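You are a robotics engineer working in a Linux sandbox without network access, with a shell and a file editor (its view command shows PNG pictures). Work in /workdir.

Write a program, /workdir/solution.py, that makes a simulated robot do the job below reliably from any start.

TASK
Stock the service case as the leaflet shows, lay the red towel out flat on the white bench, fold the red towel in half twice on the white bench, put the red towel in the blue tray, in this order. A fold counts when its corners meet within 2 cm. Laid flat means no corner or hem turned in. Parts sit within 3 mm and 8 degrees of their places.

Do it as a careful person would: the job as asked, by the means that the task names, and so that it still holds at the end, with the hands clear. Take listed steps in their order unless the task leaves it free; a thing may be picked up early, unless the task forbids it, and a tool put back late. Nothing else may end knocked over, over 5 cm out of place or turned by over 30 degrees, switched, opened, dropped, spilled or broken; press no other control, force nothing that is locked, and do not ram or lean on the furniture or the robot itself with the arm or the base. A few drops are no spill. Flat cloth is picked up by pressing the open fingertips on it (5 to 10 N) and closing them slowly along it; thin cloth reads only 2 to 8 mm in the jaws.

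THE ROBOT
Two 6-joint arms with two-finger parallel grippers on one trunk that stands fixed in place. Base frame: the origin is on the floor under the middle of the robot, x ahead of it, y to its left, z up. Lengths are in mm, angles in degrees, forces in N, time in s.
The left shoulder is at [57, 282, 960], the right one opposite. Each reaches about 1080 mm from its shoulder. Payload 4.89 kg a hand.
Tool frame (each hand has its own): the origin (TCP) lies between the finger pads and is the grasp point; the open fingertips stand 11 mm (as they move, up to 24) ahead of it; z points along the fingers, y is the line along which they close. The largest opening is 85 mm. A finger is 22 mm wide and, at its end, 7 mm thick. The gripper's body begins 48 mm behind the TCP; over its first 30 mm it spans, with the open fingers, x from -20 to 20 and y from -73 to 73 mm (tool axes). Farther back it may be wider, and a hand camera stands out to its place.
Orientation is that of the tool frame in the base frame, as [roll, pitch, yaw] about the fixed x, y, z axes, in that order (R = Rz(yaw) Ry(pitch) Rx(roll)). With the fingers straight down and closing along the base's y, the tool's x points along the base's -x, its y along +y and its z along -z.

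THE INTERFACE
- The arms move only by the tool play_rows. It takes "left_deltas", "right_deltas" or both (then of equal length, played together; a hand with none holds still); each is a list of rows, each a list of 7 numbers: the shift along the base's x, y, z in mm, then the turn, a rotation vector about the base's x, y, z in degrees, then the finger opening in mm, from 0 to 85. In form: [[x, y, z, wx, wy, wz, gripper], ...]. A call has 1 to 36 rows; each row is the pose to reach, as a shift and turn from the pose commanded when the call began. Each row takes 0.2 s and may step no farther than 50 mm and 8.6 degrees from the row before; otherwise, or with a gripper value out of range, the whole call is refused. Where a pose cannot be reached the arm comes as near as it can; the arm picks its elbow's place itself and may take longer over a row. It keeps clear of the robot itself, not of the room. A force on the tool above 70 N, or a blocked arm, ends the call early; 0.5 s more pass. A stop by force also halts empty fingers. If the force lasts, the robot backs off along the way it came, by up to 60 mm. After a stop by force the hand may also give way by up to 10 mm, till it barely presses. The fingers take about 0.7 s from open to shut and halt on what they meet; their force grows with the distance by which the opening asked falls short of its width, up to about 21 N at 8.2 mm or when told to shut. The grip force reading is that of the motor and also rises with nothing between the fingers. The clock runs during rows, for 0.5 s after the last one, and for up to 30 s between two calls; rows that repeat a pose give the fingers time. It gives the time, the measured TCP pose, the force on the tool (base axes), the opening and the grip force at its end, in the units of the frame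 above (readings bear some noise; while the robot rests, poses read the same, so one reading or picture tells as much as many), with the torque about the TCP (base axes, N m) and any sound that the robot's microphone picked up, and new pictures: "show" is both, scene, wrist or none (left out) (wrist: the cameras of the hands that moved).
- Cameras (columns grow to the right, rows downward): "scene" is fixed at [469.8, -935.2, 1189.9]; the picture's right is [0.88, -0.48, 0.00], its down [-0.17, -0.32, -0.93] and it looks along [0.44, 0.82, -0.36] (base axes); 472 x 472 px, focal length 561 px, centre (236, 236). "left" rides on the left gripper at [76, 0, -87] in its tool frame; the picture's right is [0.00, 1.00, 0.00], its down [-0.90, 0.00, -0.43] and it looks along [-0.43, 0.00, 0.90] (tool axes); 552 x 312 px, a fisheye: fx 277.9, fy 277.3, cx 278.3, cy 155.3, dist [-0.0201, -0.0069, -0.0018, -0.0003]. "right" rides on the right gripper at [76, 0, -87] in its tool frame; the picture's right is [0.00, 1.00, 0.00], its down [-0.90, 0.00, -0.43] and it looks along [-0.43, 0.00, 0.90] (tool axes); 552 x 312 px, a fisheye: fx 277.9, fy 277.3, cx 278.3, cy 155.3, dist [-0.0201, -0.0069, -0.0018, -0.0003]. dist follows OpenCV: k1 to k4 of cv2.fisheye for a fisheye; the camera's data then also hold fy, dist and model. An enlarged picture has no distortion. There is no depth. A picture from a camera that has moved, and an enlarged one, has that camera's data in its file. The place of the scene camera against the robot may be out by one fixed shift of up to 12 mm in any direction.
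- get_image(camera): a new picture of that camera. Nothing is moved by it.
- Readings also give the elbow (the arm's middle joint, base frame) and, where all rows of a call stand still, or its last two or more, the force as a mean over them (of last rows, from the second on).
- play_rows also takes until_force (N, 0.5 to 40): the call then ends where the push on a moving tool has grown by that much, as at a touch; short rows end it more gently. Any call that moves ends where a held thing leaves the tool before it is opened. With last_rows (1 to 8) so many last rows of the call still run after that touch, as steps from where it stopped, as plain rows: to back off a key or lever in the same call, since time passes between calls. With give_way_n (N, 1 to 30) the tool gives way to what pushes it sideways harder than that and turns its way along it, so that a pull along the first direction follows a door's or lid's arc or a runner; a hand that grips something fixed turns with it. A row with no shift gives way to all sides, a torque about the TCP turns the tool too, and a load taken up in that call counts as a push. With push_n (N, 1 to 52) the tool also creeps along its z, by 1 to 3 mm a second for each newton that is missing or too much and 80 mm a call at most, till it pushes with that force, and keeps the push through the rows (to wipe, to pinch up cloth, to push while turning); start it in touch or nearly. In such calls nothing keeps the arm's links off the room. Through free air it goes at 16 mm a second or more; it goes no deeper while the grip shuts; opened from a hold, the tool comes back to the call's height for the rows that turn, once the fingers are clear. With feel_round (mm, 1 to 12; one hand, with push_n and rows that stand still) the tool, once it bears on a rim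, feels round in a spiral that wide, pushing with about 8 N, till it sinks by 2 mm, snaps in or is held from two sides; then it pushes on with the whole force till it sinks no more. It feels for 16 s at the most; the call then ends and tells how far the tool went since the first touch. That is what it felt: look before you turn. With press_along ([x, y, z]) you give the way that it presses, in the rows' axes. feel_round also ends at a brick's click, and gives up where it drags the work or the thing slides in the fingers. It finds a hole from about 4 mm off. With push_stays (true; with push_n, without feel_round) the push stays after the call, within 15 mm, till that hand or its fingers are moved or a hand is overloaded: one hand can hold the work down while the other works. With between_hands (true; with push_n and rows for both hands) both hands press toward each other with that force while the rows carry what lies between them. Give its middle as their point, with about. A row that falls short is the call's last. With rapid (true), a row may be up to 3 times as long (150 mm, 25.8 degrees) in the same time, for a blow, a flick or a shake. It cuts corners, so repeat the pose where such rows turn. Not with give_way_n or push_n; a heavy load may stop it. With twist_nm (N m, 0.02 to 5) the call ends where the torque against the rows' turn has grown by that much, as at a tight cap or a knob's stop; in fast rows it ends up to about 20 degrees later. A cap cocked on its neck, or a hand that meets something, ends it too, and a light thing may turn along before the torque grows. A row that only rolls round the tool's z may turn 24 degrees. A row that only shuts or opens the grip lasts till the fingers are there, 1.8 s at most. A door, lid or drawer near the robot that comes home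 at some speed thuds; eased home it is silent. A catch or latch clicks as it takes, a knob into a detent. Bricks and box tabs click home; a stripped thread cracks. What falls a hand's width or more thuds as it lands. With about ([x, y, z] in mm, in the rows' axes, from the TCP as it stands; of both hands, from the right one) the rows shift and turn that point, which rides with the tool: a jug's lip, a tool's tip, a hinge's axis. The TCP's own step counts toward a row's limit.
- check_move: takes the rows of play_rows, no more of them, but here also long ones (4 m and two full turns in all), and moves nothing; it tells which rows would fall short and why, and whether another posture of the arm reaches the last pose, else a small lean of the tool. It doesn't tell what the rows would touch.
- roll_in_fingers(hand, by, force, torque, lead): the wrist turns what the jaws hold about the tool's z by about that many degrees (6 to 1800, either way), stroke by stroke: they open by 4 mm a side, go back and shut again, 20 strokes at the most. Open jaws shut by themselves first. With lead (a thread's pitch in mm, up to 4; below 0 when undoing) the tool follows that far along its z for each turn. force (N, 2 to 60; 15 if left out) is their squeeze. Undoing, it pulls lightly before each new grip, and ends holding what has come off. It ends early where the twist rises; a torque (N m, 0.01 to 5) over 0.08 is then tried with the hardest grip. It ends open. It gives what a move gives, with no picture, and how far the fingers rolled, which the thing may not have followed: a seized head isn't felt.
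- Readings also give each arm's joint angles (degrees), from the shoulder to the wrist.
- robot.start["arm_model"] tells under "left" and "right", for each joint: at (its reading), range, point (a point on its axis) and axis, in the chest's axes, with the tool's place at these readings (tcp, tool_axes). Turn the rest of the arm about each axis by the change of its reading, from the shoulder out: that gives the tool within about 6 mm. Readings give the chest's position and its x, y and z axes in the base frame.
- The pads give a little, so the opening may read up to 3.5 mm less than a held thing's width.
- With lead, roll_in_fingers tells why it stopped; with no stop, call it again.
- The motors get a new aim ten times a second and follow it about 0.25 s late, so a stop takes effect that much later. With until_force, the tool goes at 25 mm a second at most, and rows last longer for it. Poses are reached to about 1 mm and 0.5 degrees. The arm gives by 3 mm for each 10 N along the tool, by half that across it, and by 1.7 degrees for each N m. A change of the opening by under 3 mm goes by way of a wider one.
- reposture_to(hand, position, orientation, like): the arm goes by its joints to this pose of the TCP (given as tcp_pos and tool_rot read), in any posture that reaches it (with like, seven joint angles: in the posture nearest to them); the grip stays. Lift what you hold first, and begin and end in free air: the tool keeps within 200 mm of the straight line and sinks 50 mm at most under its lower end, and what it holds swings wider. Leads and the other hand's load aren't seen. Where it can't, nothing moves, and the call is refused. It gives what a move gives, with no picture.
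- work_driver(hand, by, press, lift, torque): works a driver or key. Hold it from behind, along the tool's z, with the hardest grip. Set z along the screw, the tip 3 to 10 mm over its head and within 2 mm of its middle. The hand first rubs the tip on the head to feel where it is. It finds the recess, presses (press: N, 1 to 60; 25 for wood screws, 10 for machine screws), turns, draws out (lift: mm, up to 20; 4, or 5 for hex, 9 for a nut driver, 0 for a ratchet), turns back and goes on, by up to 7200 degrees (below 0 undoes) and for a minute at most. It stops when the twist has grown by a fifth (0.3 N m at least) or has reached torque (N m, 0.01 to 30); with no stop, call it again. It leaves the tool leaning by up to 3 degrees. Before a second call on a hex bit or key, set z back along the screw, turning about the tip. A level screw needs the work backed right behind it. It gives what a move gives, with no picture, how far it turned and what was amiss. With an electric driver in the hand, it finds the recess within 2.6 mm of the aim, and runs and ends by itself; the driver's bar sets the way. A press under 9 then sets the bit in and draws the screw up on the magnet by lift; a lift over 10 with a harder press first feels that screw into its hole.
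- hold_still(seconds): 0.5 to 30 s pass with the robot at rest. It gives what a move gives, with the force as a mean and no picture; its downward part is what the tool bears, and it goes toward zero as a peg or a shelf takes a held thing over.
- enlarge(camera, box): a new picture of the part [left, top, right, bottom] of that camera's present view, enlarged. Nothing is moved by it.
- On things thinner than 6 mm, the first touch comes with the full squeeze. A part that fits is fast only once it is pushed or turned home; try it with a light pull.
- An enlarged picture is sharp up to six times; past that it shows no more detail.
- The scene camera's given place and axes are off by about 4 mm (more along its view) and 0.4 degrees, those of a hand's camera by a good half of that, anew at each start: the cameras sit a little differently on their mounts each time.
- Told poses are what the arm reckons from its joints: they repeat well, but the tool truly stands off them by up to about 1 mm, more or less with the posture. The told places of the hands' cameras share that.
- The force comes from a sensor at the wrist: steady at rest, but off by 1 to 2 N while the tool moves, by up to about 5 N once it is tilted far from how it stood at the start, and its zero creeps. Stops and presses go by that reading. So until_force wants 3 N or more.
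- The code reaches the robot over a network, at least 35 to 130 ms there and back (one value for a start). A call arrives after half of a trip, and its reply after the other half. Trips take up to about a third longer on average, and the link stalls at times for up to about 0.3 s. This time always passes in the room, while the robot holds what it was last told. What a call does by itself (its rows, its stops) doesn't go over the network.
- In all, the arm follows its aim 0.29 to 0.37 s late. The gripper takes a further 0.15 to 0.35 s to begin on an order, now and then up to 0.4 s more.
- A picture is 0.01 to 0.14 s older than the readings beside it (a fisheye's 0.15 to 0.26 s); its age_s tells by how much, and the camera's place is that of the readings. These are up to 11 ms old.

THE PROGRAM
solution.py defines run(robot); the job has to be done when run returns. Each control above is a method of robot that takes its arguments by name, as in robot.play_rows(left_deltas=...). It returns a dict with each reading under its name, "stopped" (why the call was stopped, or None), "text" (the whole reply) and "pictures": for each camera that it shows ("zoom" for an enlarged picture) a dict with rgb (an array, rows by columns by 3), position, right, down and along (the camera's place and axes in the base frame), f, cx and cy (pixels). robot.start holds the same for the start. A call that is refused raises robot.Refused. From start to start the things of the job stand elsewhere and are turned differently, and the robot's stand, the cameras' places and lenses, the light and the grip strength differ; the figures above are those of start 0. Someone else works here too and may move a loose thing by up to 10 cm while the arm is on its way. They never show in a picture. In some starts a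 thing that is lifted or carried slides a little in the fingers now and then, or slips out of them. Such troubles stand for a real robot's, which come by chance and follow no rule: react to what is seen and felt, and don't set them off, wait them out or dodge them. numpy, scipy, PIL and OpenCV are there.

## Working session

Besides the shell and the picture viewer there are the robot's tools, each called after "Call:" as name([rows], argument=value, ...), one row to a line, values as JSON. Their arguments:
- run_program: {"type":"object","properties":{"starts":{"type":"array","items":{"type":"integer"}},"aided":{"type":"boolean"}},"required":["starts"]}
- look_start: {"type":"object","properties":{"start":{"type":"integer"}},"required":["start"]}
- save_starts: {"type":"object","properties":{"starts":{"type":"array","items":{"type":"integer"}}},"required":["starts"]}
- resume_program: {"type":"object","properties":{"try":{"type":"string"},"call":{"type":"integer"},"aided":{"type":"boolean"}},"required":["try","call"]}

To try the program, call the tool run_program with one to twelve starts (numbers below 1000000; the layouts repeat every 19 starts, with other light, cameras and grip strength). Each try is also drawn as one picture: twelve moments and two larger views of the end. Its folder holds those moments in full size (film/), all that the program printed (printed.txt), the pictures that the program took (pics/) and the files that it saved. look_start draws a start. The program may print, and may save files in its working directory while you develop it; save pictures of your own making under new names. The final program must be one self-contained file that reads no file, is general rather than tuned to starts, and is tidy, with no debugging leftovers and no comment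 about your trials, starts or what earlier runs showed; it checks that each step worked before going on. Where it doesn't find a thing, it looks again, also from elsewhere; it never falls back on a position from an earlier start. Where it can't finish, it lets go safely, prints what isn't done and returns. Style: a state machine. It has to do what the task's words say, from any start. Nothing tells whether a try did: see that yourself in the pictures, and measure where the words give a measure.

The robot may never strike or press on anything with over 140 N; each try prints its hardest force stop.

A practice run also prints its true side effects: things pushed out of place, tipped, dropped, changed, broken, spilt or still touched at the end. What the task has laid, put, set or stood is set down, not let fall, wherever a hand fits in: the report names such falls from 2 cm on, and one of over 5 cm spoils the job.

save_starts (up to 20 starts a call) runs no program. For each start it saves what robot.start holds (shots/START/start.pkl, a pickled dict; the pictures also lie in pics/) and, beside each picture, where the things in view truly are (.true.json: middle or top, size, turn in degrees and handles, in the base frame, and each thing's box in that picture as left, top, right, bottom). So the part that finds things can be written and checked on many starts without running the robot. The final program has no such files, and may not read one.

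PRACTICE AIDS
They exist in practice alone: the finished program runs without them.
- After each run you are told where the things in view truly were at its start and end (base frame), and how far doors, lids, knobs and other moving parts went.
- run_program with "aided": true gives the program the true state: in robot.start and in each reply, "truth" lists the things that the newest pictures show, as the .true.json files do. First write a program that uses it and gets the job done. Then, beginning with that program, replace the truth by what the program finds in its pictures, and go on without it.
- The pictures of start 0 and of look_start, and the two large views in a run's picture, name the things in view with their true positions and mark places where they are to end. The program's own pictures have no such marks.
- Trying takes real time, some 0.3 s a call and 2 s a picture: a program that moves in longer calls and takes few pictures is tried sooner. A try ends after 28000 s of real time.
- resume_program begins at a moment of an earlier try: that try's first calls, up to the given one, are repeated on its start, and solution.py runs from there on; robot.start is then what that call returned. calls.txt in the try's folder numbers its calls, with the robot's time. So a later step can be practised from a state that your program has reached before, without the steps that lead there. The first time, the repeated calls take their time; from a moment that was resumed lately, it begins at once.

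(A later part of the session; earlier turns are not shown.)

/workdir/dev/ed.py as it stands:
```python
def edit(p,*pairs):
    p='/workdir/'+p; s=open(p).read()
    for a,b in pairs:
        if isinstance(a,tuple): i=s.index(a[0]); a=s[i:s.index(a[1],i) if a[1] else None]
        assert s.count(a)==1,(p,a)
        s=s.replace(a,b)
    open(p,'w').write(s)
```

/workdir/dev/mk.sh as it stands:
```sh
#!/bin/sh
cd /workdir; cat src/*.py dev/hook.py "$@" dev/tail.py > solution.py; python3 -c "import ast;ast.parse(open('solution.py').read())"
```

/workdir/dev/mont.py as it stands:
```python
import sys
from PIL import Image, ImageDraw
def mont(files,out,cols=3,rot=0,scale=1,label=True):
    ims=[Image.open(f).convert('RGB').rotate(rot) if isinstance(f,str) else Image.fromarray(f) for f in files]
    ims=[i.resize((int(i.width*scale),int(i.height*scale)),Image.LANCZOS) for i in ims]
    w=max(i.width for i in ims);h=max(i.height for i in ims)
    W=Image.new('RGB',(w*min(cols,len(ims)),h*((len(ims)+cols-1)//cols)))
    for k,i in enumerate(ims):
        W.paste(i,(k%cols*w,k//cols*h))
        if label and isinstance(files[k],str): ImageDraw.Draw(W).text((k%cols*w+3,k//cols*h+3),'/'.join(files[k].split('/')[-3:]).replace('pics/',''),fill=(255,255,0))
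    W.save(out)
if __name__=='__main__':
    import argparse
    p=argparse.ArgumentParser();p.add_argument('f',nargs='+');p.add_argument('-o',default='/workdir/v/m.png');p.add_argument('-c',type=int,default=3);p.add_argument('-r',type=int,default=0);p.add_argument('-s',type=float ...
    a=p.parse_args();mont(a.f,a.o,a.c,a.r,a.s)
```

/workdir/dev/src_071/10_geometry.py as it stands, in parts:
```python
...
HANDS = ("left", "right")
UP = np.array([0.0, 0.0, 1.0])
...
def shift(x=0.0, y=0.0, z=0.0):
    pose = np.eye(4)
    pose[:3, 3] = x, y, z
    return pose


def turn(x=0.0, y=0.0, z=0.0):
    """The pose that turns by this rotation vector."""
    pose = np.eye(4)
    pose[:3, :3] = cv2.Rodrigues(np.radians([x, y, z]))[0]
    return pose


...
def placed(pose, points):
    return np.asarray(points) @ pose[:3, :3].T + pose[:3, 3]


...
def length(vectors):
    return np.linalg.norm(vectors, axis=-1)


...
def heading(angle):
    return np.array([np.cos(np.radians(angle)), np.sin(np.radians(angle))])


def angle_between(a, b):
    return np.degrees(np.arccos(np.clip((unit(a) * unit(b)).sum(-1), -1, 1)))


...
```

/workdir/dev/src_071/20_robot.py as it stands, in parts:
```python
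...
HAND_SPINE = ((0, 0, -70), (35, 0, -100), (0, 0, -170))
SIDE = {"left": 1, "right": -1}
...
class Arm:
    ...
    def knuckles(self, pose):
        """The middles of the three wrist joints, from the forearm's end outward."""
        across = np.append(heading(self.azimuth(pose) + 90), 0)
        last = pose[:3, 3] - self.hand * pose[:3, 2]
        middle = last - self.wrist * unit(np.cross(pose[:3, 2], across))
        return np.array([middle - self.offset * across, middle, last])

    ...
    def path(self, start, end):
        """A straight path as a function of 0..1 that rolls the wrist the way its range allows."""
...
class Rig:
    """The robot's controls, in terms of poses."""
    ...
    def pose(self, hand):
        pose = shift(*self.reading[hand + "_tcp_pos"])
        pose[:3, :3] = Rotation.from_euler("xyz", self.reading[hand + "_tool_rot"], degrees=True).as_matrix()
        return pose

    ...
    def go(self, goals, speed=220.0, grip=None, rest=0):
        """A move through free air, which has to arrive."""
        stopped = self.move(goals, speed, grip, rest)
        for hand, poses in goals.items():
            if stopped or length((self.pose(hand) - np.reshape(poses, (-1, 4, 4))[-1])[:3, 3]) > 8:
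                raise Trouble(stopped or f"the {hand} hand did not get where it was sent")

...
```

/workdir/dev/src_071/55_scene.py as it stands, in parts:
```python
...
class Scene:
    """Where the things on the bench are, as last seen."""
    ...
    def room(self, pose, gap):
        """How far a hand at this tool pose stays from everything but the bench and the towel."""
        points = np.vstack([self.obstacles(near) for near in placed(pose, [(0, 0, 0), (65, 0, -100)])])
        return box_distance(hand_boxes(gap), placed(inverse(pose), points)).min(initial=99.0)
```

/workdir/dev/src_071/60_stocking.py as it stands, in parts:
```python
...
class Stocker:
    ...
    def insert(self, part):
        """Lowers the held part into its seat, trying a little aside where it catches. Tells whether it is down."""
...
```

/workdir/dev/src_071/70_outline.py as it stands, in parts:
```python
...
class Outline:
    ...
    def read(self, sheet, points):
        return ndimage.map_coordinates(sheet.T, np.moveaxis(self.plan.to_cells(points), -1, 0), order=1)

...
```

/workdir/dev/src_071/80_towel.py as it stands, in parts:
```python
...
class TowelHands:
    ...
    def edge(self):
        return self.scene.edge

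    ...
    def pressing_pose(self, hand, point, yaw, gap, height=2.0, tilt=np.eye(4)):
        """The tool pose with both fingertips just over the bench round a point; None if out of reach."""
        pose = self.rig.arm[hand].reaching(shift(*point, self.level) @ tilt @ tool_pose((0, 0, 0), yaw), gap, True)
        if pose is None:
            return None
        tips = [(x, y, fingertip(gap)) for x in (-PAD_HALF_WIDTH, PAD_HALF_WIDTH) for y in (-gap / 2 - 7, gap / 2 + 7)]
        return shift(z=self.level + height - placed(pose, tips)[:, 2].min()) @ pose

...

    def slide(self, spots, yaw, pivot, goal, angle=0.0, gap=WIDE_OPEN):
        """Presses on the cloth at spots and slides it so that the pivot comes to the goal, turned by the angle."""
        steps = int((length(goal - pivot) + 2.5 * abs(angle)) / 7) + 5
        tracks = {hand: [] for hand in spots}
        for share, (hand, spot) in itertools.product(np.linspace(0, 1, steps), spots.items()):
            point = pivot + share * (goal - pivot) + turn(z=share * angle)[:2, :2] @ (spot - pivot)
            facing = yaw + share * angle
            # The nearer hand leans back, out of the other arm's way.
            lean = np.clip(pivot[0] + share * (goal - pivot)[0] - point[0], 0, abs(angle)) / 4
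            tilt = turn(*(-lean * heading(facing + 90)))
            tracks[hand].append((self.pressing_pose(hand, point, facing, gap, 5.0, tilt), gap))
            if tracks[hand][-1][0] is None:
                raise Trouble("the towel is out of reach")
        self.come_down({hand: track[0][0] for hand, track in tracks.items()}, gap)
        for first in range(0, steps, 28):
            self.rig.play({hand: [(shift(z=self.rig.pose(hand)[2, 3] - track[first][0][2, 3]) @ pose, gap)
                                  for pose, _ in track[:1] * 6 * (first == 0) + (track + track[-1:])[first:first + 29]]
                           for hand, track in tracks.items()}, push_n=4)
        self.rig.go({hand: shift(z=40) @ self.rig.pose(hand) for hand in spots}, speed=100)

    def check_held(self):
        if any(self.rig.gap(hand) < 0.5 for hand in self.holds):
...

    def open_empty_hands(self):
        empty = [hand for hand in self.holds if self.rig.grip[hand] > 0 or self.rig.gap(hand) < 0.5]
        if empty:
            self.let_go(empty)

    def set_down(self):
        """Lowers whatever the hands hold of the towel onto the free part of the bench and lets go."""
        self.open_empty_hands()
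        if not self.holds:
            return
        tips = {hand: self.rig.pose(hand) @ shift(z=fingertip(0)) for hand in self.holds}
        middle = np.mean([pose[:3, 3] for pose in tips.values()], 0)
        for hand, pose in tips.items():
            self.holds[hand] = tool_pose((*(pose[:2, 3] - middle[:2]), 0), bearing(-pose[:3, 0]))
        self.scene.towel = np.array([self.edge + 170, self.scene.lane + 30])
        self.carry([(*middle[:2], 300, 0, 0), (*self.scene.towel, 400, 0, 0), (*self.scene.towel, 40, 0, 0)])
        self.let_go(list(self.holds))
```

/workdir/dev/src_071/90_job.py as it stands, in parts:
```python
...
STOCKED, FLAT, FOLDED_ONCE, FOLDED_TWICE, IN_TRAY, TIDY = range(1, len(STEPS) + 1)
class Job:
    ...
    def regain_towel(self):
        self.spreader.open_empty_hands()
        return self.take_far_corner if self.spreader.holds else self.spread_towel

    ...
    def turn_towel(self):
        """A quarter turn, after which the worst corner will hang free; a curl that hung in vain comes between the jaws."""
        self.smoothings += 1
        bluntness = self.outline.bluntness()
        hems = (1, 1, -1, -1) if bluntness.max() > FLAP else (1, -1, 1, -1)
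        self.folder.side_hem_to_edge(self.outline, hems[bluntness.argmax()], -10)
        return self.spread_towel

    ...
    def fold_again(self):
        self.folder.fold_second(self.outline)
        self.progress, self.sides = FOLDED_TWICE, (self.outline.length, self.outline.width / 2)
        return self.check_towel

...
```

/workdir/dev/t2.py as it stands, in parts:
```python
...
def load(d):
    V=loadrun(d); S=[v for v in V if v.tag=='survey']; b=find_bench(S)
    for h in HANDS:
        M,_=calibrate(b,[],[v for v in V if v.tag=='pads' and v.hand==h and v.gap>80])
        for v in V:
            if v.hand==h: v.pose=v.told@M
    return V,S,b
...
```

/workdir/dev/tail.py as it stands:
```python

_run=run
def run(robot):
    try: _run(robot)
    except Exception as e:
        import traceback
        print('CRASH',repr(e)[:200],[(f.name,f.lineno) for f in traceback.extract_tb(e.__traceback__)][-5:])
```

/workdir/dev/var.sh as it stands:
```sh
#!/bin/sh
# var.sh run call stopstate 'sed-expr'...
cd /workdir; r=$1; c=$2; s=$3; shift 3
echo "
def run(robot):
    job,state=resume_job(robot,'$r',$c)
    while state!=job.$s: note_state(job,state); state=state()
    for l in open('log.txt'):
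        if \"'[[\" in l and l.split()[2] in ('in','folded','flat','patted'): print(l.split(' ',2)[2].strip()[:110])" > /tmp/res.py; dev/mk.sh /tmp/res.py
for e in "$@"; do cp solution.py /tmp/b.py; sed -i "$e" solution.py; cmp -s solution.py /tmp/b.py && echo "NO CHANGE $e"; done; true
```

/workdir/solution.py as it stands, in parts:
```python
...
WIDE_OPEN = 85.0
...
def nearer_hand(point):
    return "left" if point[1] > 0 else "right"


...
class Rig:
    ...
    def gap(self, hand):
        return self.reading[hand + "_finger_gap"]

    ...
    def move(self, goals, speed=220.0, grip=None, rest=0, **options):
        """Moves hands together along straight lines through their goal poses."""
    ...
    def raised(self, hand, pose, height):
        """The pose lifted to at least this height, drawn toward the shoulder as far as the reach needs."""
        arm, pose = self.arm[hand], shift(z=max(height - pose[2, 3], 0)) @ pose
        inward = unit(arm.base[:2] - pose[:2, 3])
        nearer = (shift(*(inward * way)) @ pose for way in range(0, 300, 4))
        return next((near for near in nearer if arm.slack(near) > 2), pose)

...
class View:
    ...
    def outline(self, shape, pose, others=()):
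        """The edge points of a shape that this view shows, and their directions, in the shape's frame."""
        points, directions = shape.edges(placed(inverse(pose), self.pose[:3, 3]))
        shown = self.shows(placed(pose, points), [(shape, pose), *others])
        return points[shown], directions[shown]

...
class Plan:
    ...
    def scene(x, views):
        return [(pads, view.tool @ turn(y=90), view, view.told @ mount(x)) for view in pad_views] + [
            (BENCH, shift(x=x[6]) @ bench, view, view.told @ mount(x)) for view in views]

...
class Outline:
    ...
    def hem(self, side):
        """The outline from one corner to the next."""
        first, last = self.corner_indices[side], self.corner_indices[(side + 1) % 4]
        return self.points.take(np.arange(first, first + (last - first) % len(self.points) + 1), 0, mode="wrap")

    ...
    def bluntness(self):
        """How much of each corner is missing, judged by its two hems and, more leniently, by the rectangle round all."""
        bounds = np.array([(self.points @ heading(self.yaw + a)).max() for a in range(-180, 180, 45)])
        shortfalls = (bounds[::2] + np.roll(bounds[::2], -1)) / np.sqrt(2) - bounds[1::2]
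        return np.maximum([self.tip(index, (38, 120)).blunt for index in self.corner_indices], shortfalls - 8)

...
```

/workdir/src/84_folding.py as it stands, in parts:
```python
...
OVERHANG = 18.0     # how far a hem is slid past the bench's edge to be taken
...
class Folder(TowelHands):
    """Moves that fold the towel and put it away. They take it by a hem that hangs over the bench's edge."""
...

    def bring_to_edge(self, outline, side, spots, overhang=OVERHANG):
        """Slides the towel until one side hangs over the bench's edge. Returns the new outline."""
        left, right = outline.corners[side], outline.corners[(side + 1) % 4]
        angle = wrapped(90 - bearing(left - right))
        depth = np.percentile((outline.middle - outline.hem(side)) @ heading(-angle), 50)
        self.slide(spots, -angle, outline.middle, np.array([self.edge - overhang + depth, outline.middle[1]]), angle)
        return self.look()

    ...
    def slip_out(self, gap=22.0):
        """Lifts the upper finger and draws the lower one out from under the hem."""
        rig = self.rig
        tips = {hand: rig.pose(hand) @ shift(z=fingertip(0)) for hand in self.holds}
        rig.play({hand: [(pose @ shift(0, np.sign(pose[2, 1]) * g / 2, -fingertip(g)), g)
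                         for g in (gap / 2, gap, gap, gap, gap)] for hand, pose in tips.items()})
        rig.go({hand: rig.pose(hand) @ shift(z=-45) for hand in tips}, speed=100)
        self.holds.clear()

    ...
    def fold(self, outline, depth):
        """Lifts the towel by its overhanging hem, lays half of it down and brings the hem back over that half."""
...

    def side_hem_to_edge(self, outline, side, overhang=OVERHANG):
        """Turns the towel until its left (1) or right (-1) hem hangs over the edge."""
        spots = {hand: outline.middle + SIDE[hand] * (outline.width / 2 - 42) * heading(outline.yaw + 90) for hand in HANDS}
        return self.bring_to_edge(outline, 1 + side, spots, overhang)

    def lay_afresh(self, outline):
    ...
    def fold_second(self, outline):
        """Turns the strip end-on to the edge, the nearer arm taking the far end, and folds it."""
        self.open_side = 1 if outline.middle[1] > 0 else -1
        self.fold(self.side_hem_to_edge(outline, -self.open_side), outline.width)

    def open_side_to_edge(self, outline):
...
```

Call:
resume_program(try="071_start83", call=551, aided=true)

```text
start 83: the program ran to its end; ended at 1126 s after 72 calls; force stops 0; side effects: none; picture: runs/072_start83/film.png
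truly, at the start (base frame, mm): service case middle [930.0, -302.0, 756.0], turned -99.0 degrees; belt carton middle [731.0, -192.0, 775.0], turned 175.0 degrees; rod oil bottle middle [655.0, -300.0, 778.0], turned 163.0 degrees; swab tube middle [795.0, -215.0, 781.0], turned -74.0 degrees; spare feed motor middle [741.0, -379.0, 769.0], turned -127.0 degrees; grease pot middle [745.0, -135.0, 758.0], turned 97.0 degrees; fuse carton middle [746.0, -451.0, 760.0], turned -68.0 degrees; flanged idler middle [770.0, -509.0, 749.0], turned 178.0 degrees; idler spring middle [674.0, -376.0, 761.0], turned 69.0 degrees; small tape roll middle [888.0, -495.0, 749.0], turned -76.0 degrees; red towel middle [752.0, 257.0, 760.0], its own corners [[727.0, 271.0, 741.0], [724.0, 138.0, 741.0], [754.0, 185.0, 769.0], [822.0, 366.0, 741.0]], 25% lying open; white bench top [945.0, -50.0, 740.0], turned -90.0 degrees; blue tray top [1008.0, 332.0, 744.0], turned -112.0 degrees; spring stand middle [655.0, -475.0, 749.0], turned 0.0 degrees
truly, at the end (base frame, mm): service case middle [930.0, -302.0, 756.0], turned -99.0 degrees; belt carton middle [986.0, -246.0, 780.0], turned 81.0 degrees; rod oil bottle middle [976.0, -310.0, 783.0], turned -168.0 degrees; swab tube middle [966.0, -372.0, 786.0], turned -89.0 degrees; spare feed motor middle [940.0, -239.0, 774.0], turned -116.0 degrees; grease pot middle [931.0, -302.0, 763.0], turned 80.0 degrees; fuse carton middle [919.0, -364.0, 765.0], turned -99.0 degrees; flanged idler middle [894.0, -231.0, 766.0], turned -174.0 degrees; idler spring middle [884.0, -294.0, 766.0], turned 82.0 degrees; small tape roll middle [873.0, -358.0, 766.0], turned -92.0 degrees; red towel middle [846.0, 29.0, 749.0], its own corners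 [[781.0, -57.0, 753.0], [767.0, -51.0, 755.0], [780.0, -57.0, 747.0], [781.0, -56.0, 749.0]], 27% lying open; white bench top [945.0, -50.0, 740.0], turned -90.0 degrees; blue tray top [857.0, 30.0, 744.0], turned -90.0 degrees; blue tray middle [857.0, 30.0, 755.0], turned -90.0 degrees; spring stand middle [655.0, -475.0, 749.0], turned 0.0 degrees
folded ('[[643,111,750],[646,114,741],[644,111,743],[645,113,746]]', 0.26) [7.2, 7.2]
in tray ('[[781,-57,753],[767,-51,755],[780,-57,747],[781,-56,749]]', 0.27) [17.5, 18.5]
```

```bash
cd /workdir; cut -c1-200 runs/072_start83/log.txt; cat dev/snaps.py | head -20; cat dev/crop.py; ls runs/072_start83/pics | grep png | tr '\n' ' '
```

```text
956.3 v0 STATE fold_again call 551
991.4 v2 layers [2.8, 2.8]
1001.0 v2 hangs ('[[558,99,1118],[580,101,766],[568,101,761],[557,102,1116]]', 0.04) [2.8, 2.8]
1004.2 v2 on edge ('[[648,99,1054],[599,110,706],[594,108,703],[648,102,1051]]', 0.1) [2.8, 2.8]
1009.4 v2 drawn ('[[892,99,910],[646,113,741],[644,110,743],[891,102,907]]', 0.37) [2.8, 2.8]
1012.7 v2 back ('[[746,99,848],[646,113,741],[645,110,743],[747,101,845]]', 0.3) [2.8, 2.8]
1012.7 v4 fold [686.8 113.3] [677.  -33.7]
1015.8 v6 fold [674.8 113.3] [665.  -33.7]
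1017.3 v8 fold [668.8 113.3] [658.  -33.7]
1021.7 v8 STATE check_towel call 582
1026.8 v10 folded ('[[643,111,750],[646,114,741],[644,111,743],[645,113,746]]', 0.26) [7.2, 7.2]
1026.8 v10 outline 26.04 [174.1 140.9 174.6 144.9] [3.  3.4 3.2 2.2] [0.  0.  0.1 0. ] 0.32 [-3.8  1. ] [638.5 -32.1 812.4 -39.5 820.5 101.1 646.3 112.6]
1026.8 v10 STATE ready_towel call 586
1055.2 v12 ready ('[[584,-55,747],[586,-50,729],[584,-54,738],[583,-53,739]]', 0.26) [8.5, 7.2]
1055.2 v12 STATE fetch_tray call 596
1063.0 v13 tray 0.62 (array([1099.2,  333.2]), 90)
1063.0 v13 tray grasp 20 50 left 1 -1
1083.5 v14 tray 0.64 (array([855.7,  31.5]), 90)
1083.5 v14 STATE fill_tray call 607
1098.9 v16 layers [6.8, 6.8]
1105.8 v16 over ('[[921,-57,945],[918,-52,945],[919,-55,944],[919,-53,947]]', 0.07) [4.8, 4.5]
1111.6 v16 down ('[[792,-57,774],[791,-53,772],[792,-55,772],[791,-54,774]]', 0.24) [4.5, 4.5]
1114.7 v16 in tray ('[[781,-57,753],[767,-51,755],[780,-57,747],[781,-56,749]]', 0.27) [17.5, 18.5]
1125.8 v17 tray 0.65 (array([856. ,  31.5]), -89)
1125.8 v17 in tray [-92.5 -82.5] [88.5 75.5] 26892.0
"""scene snaps by tag: runprefix tag scale cols max"""
from lib import *
ims=[]; sc=float(sys.argv[3]); c=int(sys.argv[4]); n=int(472*sc)
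TAGS='look pinched hang stretched laid flat folded over down in end trouble caught'.split()
for d in sorted(glob.glob('runs/'+sys.argv[1]+'*'),key=lambda d:int(d.split('start')[1])):
    Z=sorted(glob.glob(d+'/pics/*zoom.png'),key=lambda f:int(f.split('/')[-1].split('_')[0])); P=[tuple(json.load(open(f[:-3]+'json'))['position']) for f in Z]
    S=min(P,key=lambda p:p[1]); Z=[f for f,p in zip(Z,P) if p==S]
    L=[l.split() for l in open(d+'/log.txt') if l.split()[2] in TAGS and (" ('[[" in l or ' [] [' in l)]
    for w,f in [(w,f) for w,f in zip(L,Z[len(Z)-len(L):]) if w[2] in sys.argv[2].split(',')][:int(sys.argv[5])]:
        im=np.array(Image.open(f).convert('RGB')); im=cv2.resize(np.uint8(255*(im/255)**.8),(n,n),interpolation=cv2.INTER_AREA); cv2.putText(im,d.split('start')[1]+':'+w[1]+w[2][:4],(3,14),0,.45,(255,255,0)); ims.append(im)
c=min(c,len(ims)); ims+=[0*ims[0]]*(-len(ims)%c)
Image.fromarray(np.vstack([np.hstack(ims[i:i+c]) for i in range(0,len(ims),c)])).save('v/m.png')
import sys; sys.path.insert(0,'/workdir/dev')
from mont import mont
from PIL import Image
import numpy as np,glob
ims=[]; size=int(sys.argv[2])
for a in sys.argv[4:]:
    n,*box=a.split(','); box=[float(b) for b in box] or [0,0,1,1]
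    im=Image.open(glob.glob('/workdir/runs/%s*/pics/%03d_zoom.png'%(sys.argv[1],int(n)))[0]).convert('RGB').rotate(180); W,H=im.size
    im=im.crop((box[0]*W,box[1]*H,box[2]*W,box[3]*H)); s=size/max(im.size)
    ims.append(np.array(im.resize((int(im.width*s),int(im.height*s)),Image.LANCZOS)))
mont(ims,'/workdir/v/m.png',int(sys.argv[3]))
603_zoom.png 611_zoom.png 612_zoom.png 618_zoom.png 620_zoom.png 622_zoom.png 625_zoom.png 626_zoom.png 627_zoom.png 629_zoom.png 630_zoom.png 632_zoom.png 633_zoom.png 638_zoom.png 639_zoom.png 640_zoom.png 648_zoom.png 649_zoom.png 650_zoom.png 653_zoom.png 662_zoom.png 664_zoom.png 665_zoom.png 670_zoom.png 672_zoom.png 675_zoom.png 679_zoom.png 
```

```bash
cd /workdir && python3 - <<'E'
exec(open('dev/ed.py').read())
edit('src/84_folding.py',
('''        rig.go({hand: rig.pose(hand) @ shift(z=-45) for hand in tips}, speed=100)
''','''        rig.go({hand: [shift(y=SIDE[hand] * 20) @ rig.pose(hand) @ shift(z=-back) for back in (14, 45)]
                for hand in tips}, speed=60)
'''))
E
dev/var.sh 071_start83 551 return_tray
```

```text
(no output)
```

Call:
resume_program(try="071_start83", call=551, aided=true)

```text
start 83: the program ran to its end; ended at 1126 s after 72 calls; force stops 0; side effects: none; picture: runs/073_start83/film.png
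truly, at the start (base frame, mm): service case middle [930.0, -302.0, 756.0], turned -99.0 degrees; belt carton middle [731.0, -192.0, 775.0], turned 175.0 degrees; rod oil bottle middle [655.0, -300.0, 778.0], turned 163.0 degrees; swab tube middle [795.0, -215.0, 781.0], turned -74.0 degrees; spare feed motor middle [741.0, -379.0, 769.0], turned -127.0 degrees; grease pot middle [745.0, -135.0, 758.0], turned 97.0 degrees; fuse carton middle [746.0, -451.0, 760.0], turned -68.0 degrees; flanged idler middle [770.0, -509.0, 749.0], turned 178.0 degrees; idler spring middle [674.0, -376.0, 761.0], turned 69.0 degrees; small tape roll middle [888.0, -495.0, 749.0], turned -76.0 degrees; red towel middle [752.0, 257.0, 760.0], its own corners [[727.0, 271.0, 741.0], [724.0, 138.0, 741.0], [754.0, 185.0, 769.0], [822.0, 366.0, 741.0]], 25% lying open; white bench top [945.0, -50.0, 740.0], turned -90.0 degrees; blue tray top [1008.0, 332.0, 744.0], turned -112.0 degrees; spring stand middle [655.0, -475.0, 749.0], turned 0.0 degrees
truly, at the end (base frame, mm): service case middle [930.0, -302.0, 756.0], turned -99.0 degrees; belt carton middle [986.0, -246.0, 780.0], turned 81.0 degrees; rod oil bottle middle [976.0, -310.0, 783.0], turned -168.0 degrees; swab tube middle [966.0, -372.0, 786.0], turned -89.0 degrees; spare feed motor middle [940.0, -239.0, 774.0], turned -116.0 degrees; grease pot middle [931.0, -302.0, 763.0], turned 80.0 degrees; fuse carton middle [919.0, -364.0, 765.0], turned -99.0 degrees; flanged idler middle [894.0, -231.0, 766.0], turned -174.0 degrees; idler spring middle [884.0, -294.0, 766.0], turned 82.0 degrees; small tape roll middle [873.0, -358.0, 766.0], turned -92.0 degrees; red towel middle [846.0, 28.0, 752.0], its own corners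 [[780.0, -58.0, 752.0], [776.0, -55.0, 745.0], [781.0, -58.0, 747.0], [780.0, -57.0, 750.0]], 25% lying open; white bench top [945.0, -50.0, 740.0], turned -90.0 degrees; blue tray top [856.0, 29.0, 744.0], turned -90.0 degrees; blue tray middle [856.0, 29.0, 755.0], turned -90.0 degrees; spring stand middle [655.0, -475.0, 749.0], turned 0.0 degrees
folded ('[[643,112,750],[646,114,741],[644,112,743],[646,114,746]]', 0.26) [7.2, 7.2]
in tray ('[[780,-58,752],[776,-55,745],[781,-58,747],[780,-57,750]]', 0.25) [17.5, 18.5]
```

```bash
cd /workdir; grep "'\[\[" runs/073_start83/log.txt | cut -c1-200
```

```text
1001.1 v2 hangs ('[[557,99,1119],[579,102,766],[567,102,761],[556,102,1116]]', 0.04) [2.8, 2.8]
1004.2 v2 on edge ('[[649,100,1053],[599,109,705],[593,107,702],[648,102,1050]]', 0.1) [2.8, 2.8]
1009.2 v2 drawn ('[[892,100,910],[646,114,741],[645,111,743],[891,102,907]]', 0.37) [2.8, 2.8]
1012.6 v2 back ('[[746,99,848],[647,114,741],[645,111,743],[747,101,845]]', 0.3) [2.8, 2.8]
1027.3 v10 folded ('[[643,112,750],[646,114,741],[644,112,743],[646,114,746]]', 0.26) [7.2, 7.2]
1055.4 v12 ready ('[[583,-54,747],[585,-48,729],[584,-52,738],[582,-51,739]]', 0.26) [7.5, 7.2]
1105.5 v16 over ('[[919,-58,945],[916,-53,945],[918,-56,943],[918,-54,947]]', 0.06) [4.8, 4.5]
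1111.4 v16 down ('[[791,-58,775],[789,-54,773],[791,-56,773],[789,-55,776]]', 0.23) [4.8, 4.5]
1115.1 v16 in tray ('[[780,-58,752],[776,-55,745],[781,-58,747],[780,-57,750]]', 0.25) [17.5, 18.5]
```

```bash
cd /workdir && cat > dev/turnplan.py <<'E'
import sys; sys.path.insert(0,'dev')
from lib import *
S=pickle.load(open('shots/18/start.pkl','rb'))
class R: start=S
rig=Rig(R); sc=Scene(rig); sc.bench=shift(945,50,740); sc.edge=600
for a in rig.arm.values(): a.bench=sc.bench
F=Folder(rig,sc)
def sep(p):
    l,r=(np.vstack([rig.arm[h].knuckles(p[h]),placed(p[h],HAND_SPINE)]) for h in HANDS); return length(l[:,None]-r).min()
for lane in (30,224,245):
  for L,W in((352,292),(292,352)):
    for side in(1,-1):
      for name,a0,dy,rad,leanback in(('old',0,-90*side,W/2-42,1),('diag-along',-45*side,0,110,0),('diag-across',-45*side,90*side,110,0),('diag-across2',-45*side,-90*side,110,0)):
        out=[]
        for share in np.linspace(0,1,5):
            mid=np.array([612+L/2+share*(W-L)/2,lane]); a=a0+share*90*side
            P={}
            for h in HANDS:
                pt=mid+SIDE[h]*rad*heading(90+a); f=a+dy
                lean=np.clip(mid[0]-pt[0],0,90)/4*leanback
                P[h]=F.pressing_pose(h,pt,f,85,5,turn(*(-lean*heading(f+90))))
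            out.append('--' if any(p is None for p in P.values()) else '%d/%d:%d'%(*[angle_between(P[h][:3,2],-UP) for h in HANDS],sep(P)))
        print(lane,L,side,name,*out)
E
python3 dev/turnplan.py
```

```text
30 352 1 old 0/0:175 9/0:189 18/0:200 22/0:206 22/1:195
30 352 1 diag-along 0/0:186 0/0:219 0/0:220 0/0:219 0/0:193
30 352 1 diag-across 0/0:186 0/0:187 0/0:187 0/0:187 0/0:187
30 352 1 diag-across2 0/0:186 0/0:187 0/0:187 0/0:187 0/0:187
30 352 -1 old 0/0:175 0/9:189 0/18:200 0/22:206 0/22:201
30 352 -1 diag-along 0/0:192 0/0:219 0/0:220 0/0:219 0/0:186
30 352 -1 diag-across 0/0:187 0/0:187 0/0:187 0/0:187 0/0:186
30 352 -1 diag-across2 0/0:187 0/0:187 0/0:187 0/0:187 0/0:186
30 292 1 old 0/0:234 12/0:252 22/0:265 22/7:246 22/15:187
30 292 1 diag-along 0/0:186 0/0:219 0/0:220 0/0:219 0/0:192
30 292 1 diag-across 0/0:186 0/0:187 0/0:187 0/0:187 0/0:187
30 292 1 diag-across2 0/0:186 0/0:187 0/0:187 0/0:187 0/0:187
30 292 -1 old 0/0:234 0/12:252 0/22:265 0/22:265 7/22:219
30 292 -1 diag-along 0/0:193 0/0:219 0/0:220 0/0:219 0/0:186
30 292 -1 diag-across 0/0:187 0/0:187 0/0:187 0/0:187 0/0:186
30 292 -1 diag-across2 0/0:187 0/0:187 0/0:187 0/0:187 0/0:186
224 352 1 old 0/0:175 9/31:253 -- -- --
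224 352 1 diag-along 0/0:163 0/0:198 0/0:220 0/1:220 0/11:220
224 352 1 diag-across 0/0:163 0/0:187 0/0:187 0/9:201 --
224 352 1 diag-across2 0/0:163 0/0:187 0/0:187 0/9:207 --
224 352 -1 old 0/0:175 0/9:189 0/18:200 0/22:206 0/22:195
224 352 -1 diag-along 0/18:221 0/5:220 0/0:220 0/0:198 0/0:163
224 352 -1 diag-across -- 0/29:247 0/0:187 0/0:187 0/3:179
224 352 -1 diag-across2 -- 0/30:227 0/0:187 0/0:187 0/0:163
224 292 1 old 0/0:234 12/3:260 -- -- --
224 292 1 diag-along 0/0:163 0/0:198 0/0:220 0/5:220 0/18:221
224 292 1 diag-across 0/0:163 0/0:187 0/0:187 0/30:227 --
224 292 1 diag-across2 0/3:179 0/0:187 0/0:187 0/29:247 --
224 292 -1 old 0/0:234 0/12:252 0/22:265 0/22:261 0/22:251
224 292 -1 diag-along 0/11:220 0/1:220 0/0:220 0/0:198 0/0:163
224 292 -1 diag-across -- 0/9:207 0/0:187 0/0:187 0/0:163
224 292 -1 diag-across2 -- 0/9:201 0/0:187 0/0:187 0/0:163
245 352 1 old 0/1:179 -- -- -- --
245 352 1 diag-along 0/0:160 0/0:195 0/0:220 0/5:220 0/14:220
245 352 1 diag-across 0/0:160 0/0:187 0/0:187 0/23:220 --
245 352 1 diag-across2 0/5:185 0/0:187 0/0:187 0/23:236 --
245 352 -1 old 0/1:178 0/9:189 0/18:200 0/22:205 0/22:195
245 352 -1 diag-along 0/21:222 0/7:220 0/0:220 0/0:195 0/0:160
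245 352 -1 diag-across -- -- 0/0:187 0/0:187 --
245 352 -1 diag-across2 -- -- 0/0:187 0/0:187 0/0:160
245 292 1 old 0/0:234 12/19:293 -- -- --
245 292 1 diag-along 0/0:160 0/0:195 0/0:220 0/7:220 0/21:222
245 292 1 diag-across 0/0:160 0/0:187 0/0:187 -- --
245 292 1 diag-across2 -- 0/0:187 0/0:187 -- --
245 292 -1 old 0/0:234 0/12:252 0/22:265 0/22:260 0/22:250
245 292 -1 diag-along 0/14:220 0/5:220 0/0:220 0/0:195 0/0:160
245 292 -1 diag-across -- 0/23:236 0/0:187 0/0:187 0/5:185
245 292 -1 diag-across2 -- 0/23:220 0/0:187 0/0:187 0/0:160
```

```bash
cd /workdir && grep -n "def room" -A16 src/55_scene.py && python3 - <<'E'
exec(open('dev/ed.py').read())
edit('src/80_towel.py',
('''            facing = yaw + share * angle
            # The nearer hand leans back, out of the other arm's way.
            lean = np.clip(pivot[0] + share * (goal - pivot)[0] - point[0], 0, abs(angle)) / 4
''','''            facing = yaw + (share - 1) * angle
            # The nearer hand leans back, out of the other arm's way.
            lean = np.clip(pivot[0] + share * (goal - pivot)[0] - point[0], 0, max(abs(angle) - 2 * abs(yaw), 0)) / 4
'''),
('''    def slide(self, spots, yaw, pivot, goal, angle=0.0, gap=WIDE_OPEN):
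        """Presses on the cloth at spots and slides it so that the pivot comes to the goal, turned by the angle."""
''','''    def slide(self, spots, pivot, goal, angle, yaw, gap=WIDE_OPEN):
        """Presses on the cloth at spots and slides it so that the pivot comes to the goal, turned by the angle.

        The hands end at this yaw, and go half the way back as they rise, so that no arm stays under the other.
        """
'''),
('''        self.rig.go({hand: shift(z=40) @ self.rig.pose(hand) for hand in spots}, speed=100)
''','''        self.rig.go({hand: shift(z=40) @ self.rig.pose(hand) for hand in spots}, speed=100)
        self.rig.go({hand: self.rig.raised(hand, track[steps // 2][0], self.level + 80) for hand, track in tracks.items()})
'''),
('''    def open_empty_hands(self):
        empty = [hand for hand in self.holds if self.rig.grip[hand] > 0 or self.rig.gap(hand) < 0.5]
''','''    def free_hands(self):
        """Parts arms that have come in each other's way, and opens hands that have lost the cloth."""
        rig = self.rig
        if "meet the other arm" in rig.reading["text"]:
            for hand in set(HANDS) - set(self.holds):
                aside = shift(y=SIDE[hand] * 60) @ rig.pose(hand)
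                if self.scene.room(aside, rig.gap(hand)) > 10:
                    rig.move({hand: aside}, speed=100)
        empty = [hand for hand in self.holds if rig.grip[hand] > 0 or rig.gap(hand) < 0.5]
'''),
('        self.open_empty_hands()\n','        self.free_hands()\n'))
edit('src/84_folding.py',
('''    def bring_to_edge(self, outline, side, spots, overhang=OVERHANG):''','''    def bring_to_edge(self, outline, side, spots, overhang=OVERHANG, yaw=0.0):'''),
('''        self.slide(spots, -angle, outline.middle, np.array([self.edge - overhang + depth, outline.middle[1]]), angle)
''','''        self.slide(spots, outline.middle, np.array([self.edge - overhang + depth, outline.middle[1]]), angle, yaw)
'''),
('''    def side_hem_to_edge(self, outline, side, overhang=OVERHANG):
        """Turns the towel until its left (1) or right (-1) hem hangs over the edge."""
        spots = {hand: outline.middle + SIDE[hand] * (outline.width / 2 - 42) * heading(outline.yaw + 90) for hand in HANDS}
        return self.bring_to_edge(outline, 1 + side, spots, overhang)
''','''    def quarter_turn(self, outline, side):
        """Turns the open towel, pressing on a diagonal, until its left (1) or right (-1) hem lies near the edge."""
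        spots = {hand: outline.middle + SIDE[hand] * 115 * heading(outline.yaw + 90 - 45 * side) for hand in HANDS}
        self.bring_to_edge(outline, 1 + side, spots, -10, 45 * side)
'''),
('''        self.open_side = 1 if outline.middle[1] > 0 else -1
        self.fold(self.side_hem_to_edge(outline, -self.open_side), outline.width)
''','''        side, spots = 3, {nearer_hand(outline.middle): outline.middle}
        if outline.width > outline.length:
            self.open_side = SIDE[nearer_hand(outline.middle)]
            side, end = 1 - self.open_side, (outline.width / 2 - 42) * heading(outline.yaw + 90)
            spots = {hand: outline.middle + SIDE[hand] * end for hand in HANDS}
        self.fold(self.bring_to_edge(outline, side, spots), outline.sides.max())
'''),
('''        """Lifts the upper finger and draws the lower one out from under the hem."""''',
'''        """Lifts the upper finger and draws the lower one out, at first along the hem, which then cannot follow."""'''))
edit('src/90_job.py',
('self.folder.side_hem_to_edge(self.outline, hems[bluntness.argmax()], -10)','self.folder.quarter_turn(self.outline, hems[bluntness.argmax()])'),
('self.spreader.open_empty_hands()','self.spreader.free_hands()'),
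('''        self.progress, self.sides = FOLDED_TWICE, (self.outline.length, self.outline.width / 2)
''','''        self.progress, self.sides = FOLDED_TWICE, np.sort((self.outline.length, self.outline.width)) / (1, 2)
'''))
E
dev/res.sh 071_start75 515; python3 dev/names.py solution.py | grep -v ^unused
```

```text
154:        def roominess(spot):
155-            return min(self.clearance(spot, without), length(spot[:2] - self.towel) - 190, 110)
156-
157-        places = Plan((self.edge + 190, self.bench[1, 3]), np.array([100, 480]), self.case[2, 3], 60).points
158-        return sorted(places.reshape(-1, 3), key=roominess, reverse=True)[:5]
159-
160-    def obstacles(self, near, without=None, reach=95):
161-        """Points on whatever stands round a place."""
162-        foot = self.leaflet_foot()
163-        ramp = [(foot + z / 2, self.case[1, 3] + y, BENCH_HEIGHT + z) for y in range(-340, 341, 17) for z in range(0, 280, 14)]
164-        points = np.vstack([ramp] + [placed(pose, shape.points) for shape, pose in self.things(without) + self.containers()])
165-        return points[length(points[:, :2] - near[:2]) < reach + points[:, 2] - BENCH_HEIGHT]
166-
167:    def room(self, pose, gap):
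168-        """How far a hand at this tool pose stays from everything but the bench and the towel."""
169-        points = np.vstack([self.obstacles(near) for near in placed(pose, [(0, 0, 0), (65, 0, -100)])])
170-        return box_distance(hand_boxes(gap), placed(inverse(pose), points)).min(initial=99.0)
171-
172-
attr 2450 __dict__
attr 2453 __dict__
attr 2454 __dict__
attr 2443 __dict__
once __post_init__
once report
```

Call:
resume_program(try="071_start75", call=515, aided=true)

```text
start 75: the program ran to its end; ended at 1231 s after 156 calls; force stops 0; side effects: none; picture: runs/074_start75/film.png
truly, at the start (base frame, mm): service case middle [896.0, -84.0, 756.0], turned 91.0 degrees; belt carton middle [864.0, -272.0, 775.0], turned -15.0 degrees; rod oil bottle middle [962.0, -305.0, 778.0], turned -171.0 degrees; swab tube middle [769.0, -190.0, 781.0], turned -91.0 degrees; spare feed motor middle [775.0, -353.0, 769.0], turned 47.0 degrees; grease pot middle [771.0, -136.0, 758.0], turned -134.0 degrees; fuse carton middle [763.0, -261.0, 760.0], turned -62.0 degrees; flanged idler middle [652.0, -115.0, 749.0], turned 36.0 degrees; idler spring middle [670.0, -16.0, 761.0], turned 138.0 degrees; small tape roll middle [691.0, -220.0, 749.0], turned -59.0 degrees; red towel middle [749.0, 323.0, 762.0], its own corners [[725.0, 361.0, 741.0], [669.0, 236.0, 741.0], [712.0, 235.0, 773.0], [846.0, 418.0, 741.0]], 27% lying open; white bench top [945.0, 50.0, 740.0], turned -90.0 degrees; blue tray top [1003.0, 287.0, 744.0], turned -76.0 degrees; spring stand middle [655.0, -375.0, 749.0], turned 0.0 degrees
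truly, at the end (base frame, mm): service case middle [896.0, -84.0, 756.0], turned 91.0 degrees; belt carton middle [850.0, -150.0, 780.0], turned 91.0 degrees; rod oil bottle middle [848.0, -86.0, 783.0], turned -143.0 degrees; swab tube middle [847.0, -22.0, 786.0], turned -118.0 degrees; spare feed motor middle [897.0, -148.0, 774.0], turned 73.0 degrees; grease pot middle [895.0, -85.0, 763.0], turned -89.0 degrees; fuse carton middle [895.0, -20.0, 765.0], turned -89.0 degrees; flanged idler middle [944.0, -148.0, 766.0], turned 25.0 degrees; idler spring middle [942.0, -84.0, 766.0], turned 129.0 degrees; small tape roll middle [941.0, -19.0, 766.0], turned -49.0 degrees; red towel middle [996.0, 282.0, 748.0], its own corners [[952.0, 182.0, 752.0], [952.0, 182.0, 750.0], [945.0, 181.0, 745.0], [950.0, 187.0, 755.0]], 26% lying open; blue tray top [1003.0, 286.0, 744.0], turned -76.0 degrees; spring stand middle [655.0, -375.0, 749.0], turned 0.0 degrees
The job is done.
```

```bash
cd /workdir; cut -c1-210 runs/074_start75/log.txt
```

```text
885.9 v0 STATE turn_towel call 515
911.4 v2 STATE spread_towel call 524
913.3 v4 look ('[[897,43,741],[903,393,746],[613,401,750],[605,55,744]]', 0.99) [8.9, 7.7]
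913.3 v4 near hem 101.76 344.37 [2.4 6.4 3.7 3.3] 0.0
913.3 v4 STATE smooth_towel call 528
949.1 v6 hang ('[[922,49,755],[952,395,754],[922,399,1038],[920,52,1038]]', 0.17) [1.9, 1.7]
956.5 v6 laid ('[[904,45,741],[903,399,748],[618,400,761],[617,52,762]]', 0.97) [1.9, 1.7]
960.4 v6 STATE check_towel call 545
965.6 v8 flat ('[[904,45,741],[903,399,748],[612,402,747],[609,51,744]]', 0.99) [7.7, 7.7]
965.6 v8 outline 102.75 [291.2 350.4 289.  348.5] [1.7 3.9 1.2 1.7] [0.  1.5 1.1 0. ] 2.5 [-6.9 -0.6] [611.3  52.1 902.5  47.7 903.6 398.  614.6 400.6]
965.6 v8 STATE fold_once call 549
992.7 v10 layers [1.9, 1.9]
1001.7 v10 hangs ('[[552,48,754],[565,397,756],[558,402,1048],[558,50,1049]]', 0.1) [1.9, 1.7]
1005.0 v10 on edge ('[[588,46,696],[596,398,695],[648,403,981],[649,51,983]]', 0.24) [1.9, 1.7]
1009.5 v10 drawn ('[[643,48,746],[645,399,741],[860,402,871],[859,50,872]]', 0.74) [1.9, 1.7]
1012.6 v10 back ('[[643,48,746],[644,399,741],[733,403,826],[733,51,828]]', 0.55) [1.9, 1.7]
1012.6 v12 fold [680.1 398.9] [678.1  49.6]
1015.4 v14 fold [664.1 398.9] [662.1  49.6]
1017.1 v16 fold [657.1 398.9] [656.1  49.6]
1022.3 v16 STATE check_towel call 580
1027.5 v18 folded ('[[635,48,745],[639,401,741],[639,402,748],[637,50,747]]', 0.52) [7.7, 7.7]
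1027.5 v18 outline 51.15 [140.3 354.7 140.  351.7] [3.  0.9 0.5 0.5] [0.  0.  0.7 0. ] 0.06 [-5.5  2.9] [638.7  48.7 779.   46.  781.7 400.7 641.8 400.4]
1027.5 v18 STATE fold_again call 584
1065.7 v20 layers [2.9, 2.9]
1075.5 v20 hangs ('[[557,292,1115],[557,293,761],[567,296,759],[558,292,1112]]', 0.04) [2.4, 2.4]
1078.9 v20 on edge ('[[647,291,1049],[587,292,701],[600,294,698],[648,291,1046]]', 0.1) [2.4, 2.4]
1084.0 v20 drawn ('[[890,292,908],[641,294,746],[640,296,741],[891,292,904]]', 0.38) [2.4, 2.4]
1087.5 v20 back ('[[746,292,846],[641,294,746],[640,296,741],[748,292,844]]', 0.31) [2.4, 2.4]
1087.5 v22 fold [679.1 296.3] [673.1 150.3]
1090.9 v24 fold [666.1 296.3] [661.1 150.3]
1092.6 v26 fold [659.1 296.3] [654.1 150.3]
1097.8 v26 STATE check_towel call 616
1103.0 v28 folded ('[[634,295,749],[634,294,746],[634,296,741],[638,294,751]]', 0.27) [7.2, 7.2]
1103.0 v28 outline 25.76 [171.2 142.7 174.  144.9] [1.  2.3 1.1 2.9] [0.  0.2 0.  0. ] 1.77 [-4.8  3.5] [635.2 149.9 806.4 149.2 810.4 291.9 636.5 294.8]
1103.0 v28 STATE ready_towel call 620
1134.3 v30 ready ('[[581,134,745],[582,134,742],[583,135,732],[582,138,748]]', 0.26) [8.9, 7.2]
1134.3 v30 STATE fetch_tray call 631
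1142.8 v31 tray 0.6 (array([1098.7,  412.9]), 90)
1142.8 v31 tray grasp 20 50 left 1 -1
1161.8 v32 tray 0.64 (array([853.4, 223.5]), -89)
1161.8 v32 STATE fill_tray call 642
1178.2 v34 layers [7.2, 4.3]
1185.0 v34 over ('[[912,135,940],[912,136,939],[911,136,939],[913,140,942]]', 0.07) [5.3, 4.1]
1190.9 v34 down ('[[788,136,774],[789,136,773],[788,137,773],[788,140,776]]', 0.24) [5.3, 4.1]
1194.8 v34 in tray ('[[781,134,753],[781,134,750],[774,135,745],[781,139,755]]', 0.26) [18.0, 18.0]
1206.2 v35 tray 0.63 (array([854. , 223.5]), 90)
1206.2 v35 in tray [-89.6 -73.5] [88.6 80.6] 26218.0
1206.2 v35 STATE return_tray call 658
1208.3 v36 tray 0.66 (array([853.5, 223.4]), -89)
1208.3 v36 tray grasp 0 50 left -1 1
1225.1 v37 tray 0.63 (array([1001.6,  287. ]), 104)
1225.1 v37 end ('[[952,182,752],[952,182,750],[945,181,745],[950,187,755]]', 0.26) [85.2, 18.0]
1225.1 v37 STATE withdraw call 669
```

```bash
cd /workdir && cp -r src dev/src_075 && dev/mk.sh
```

```text
(no output)
```

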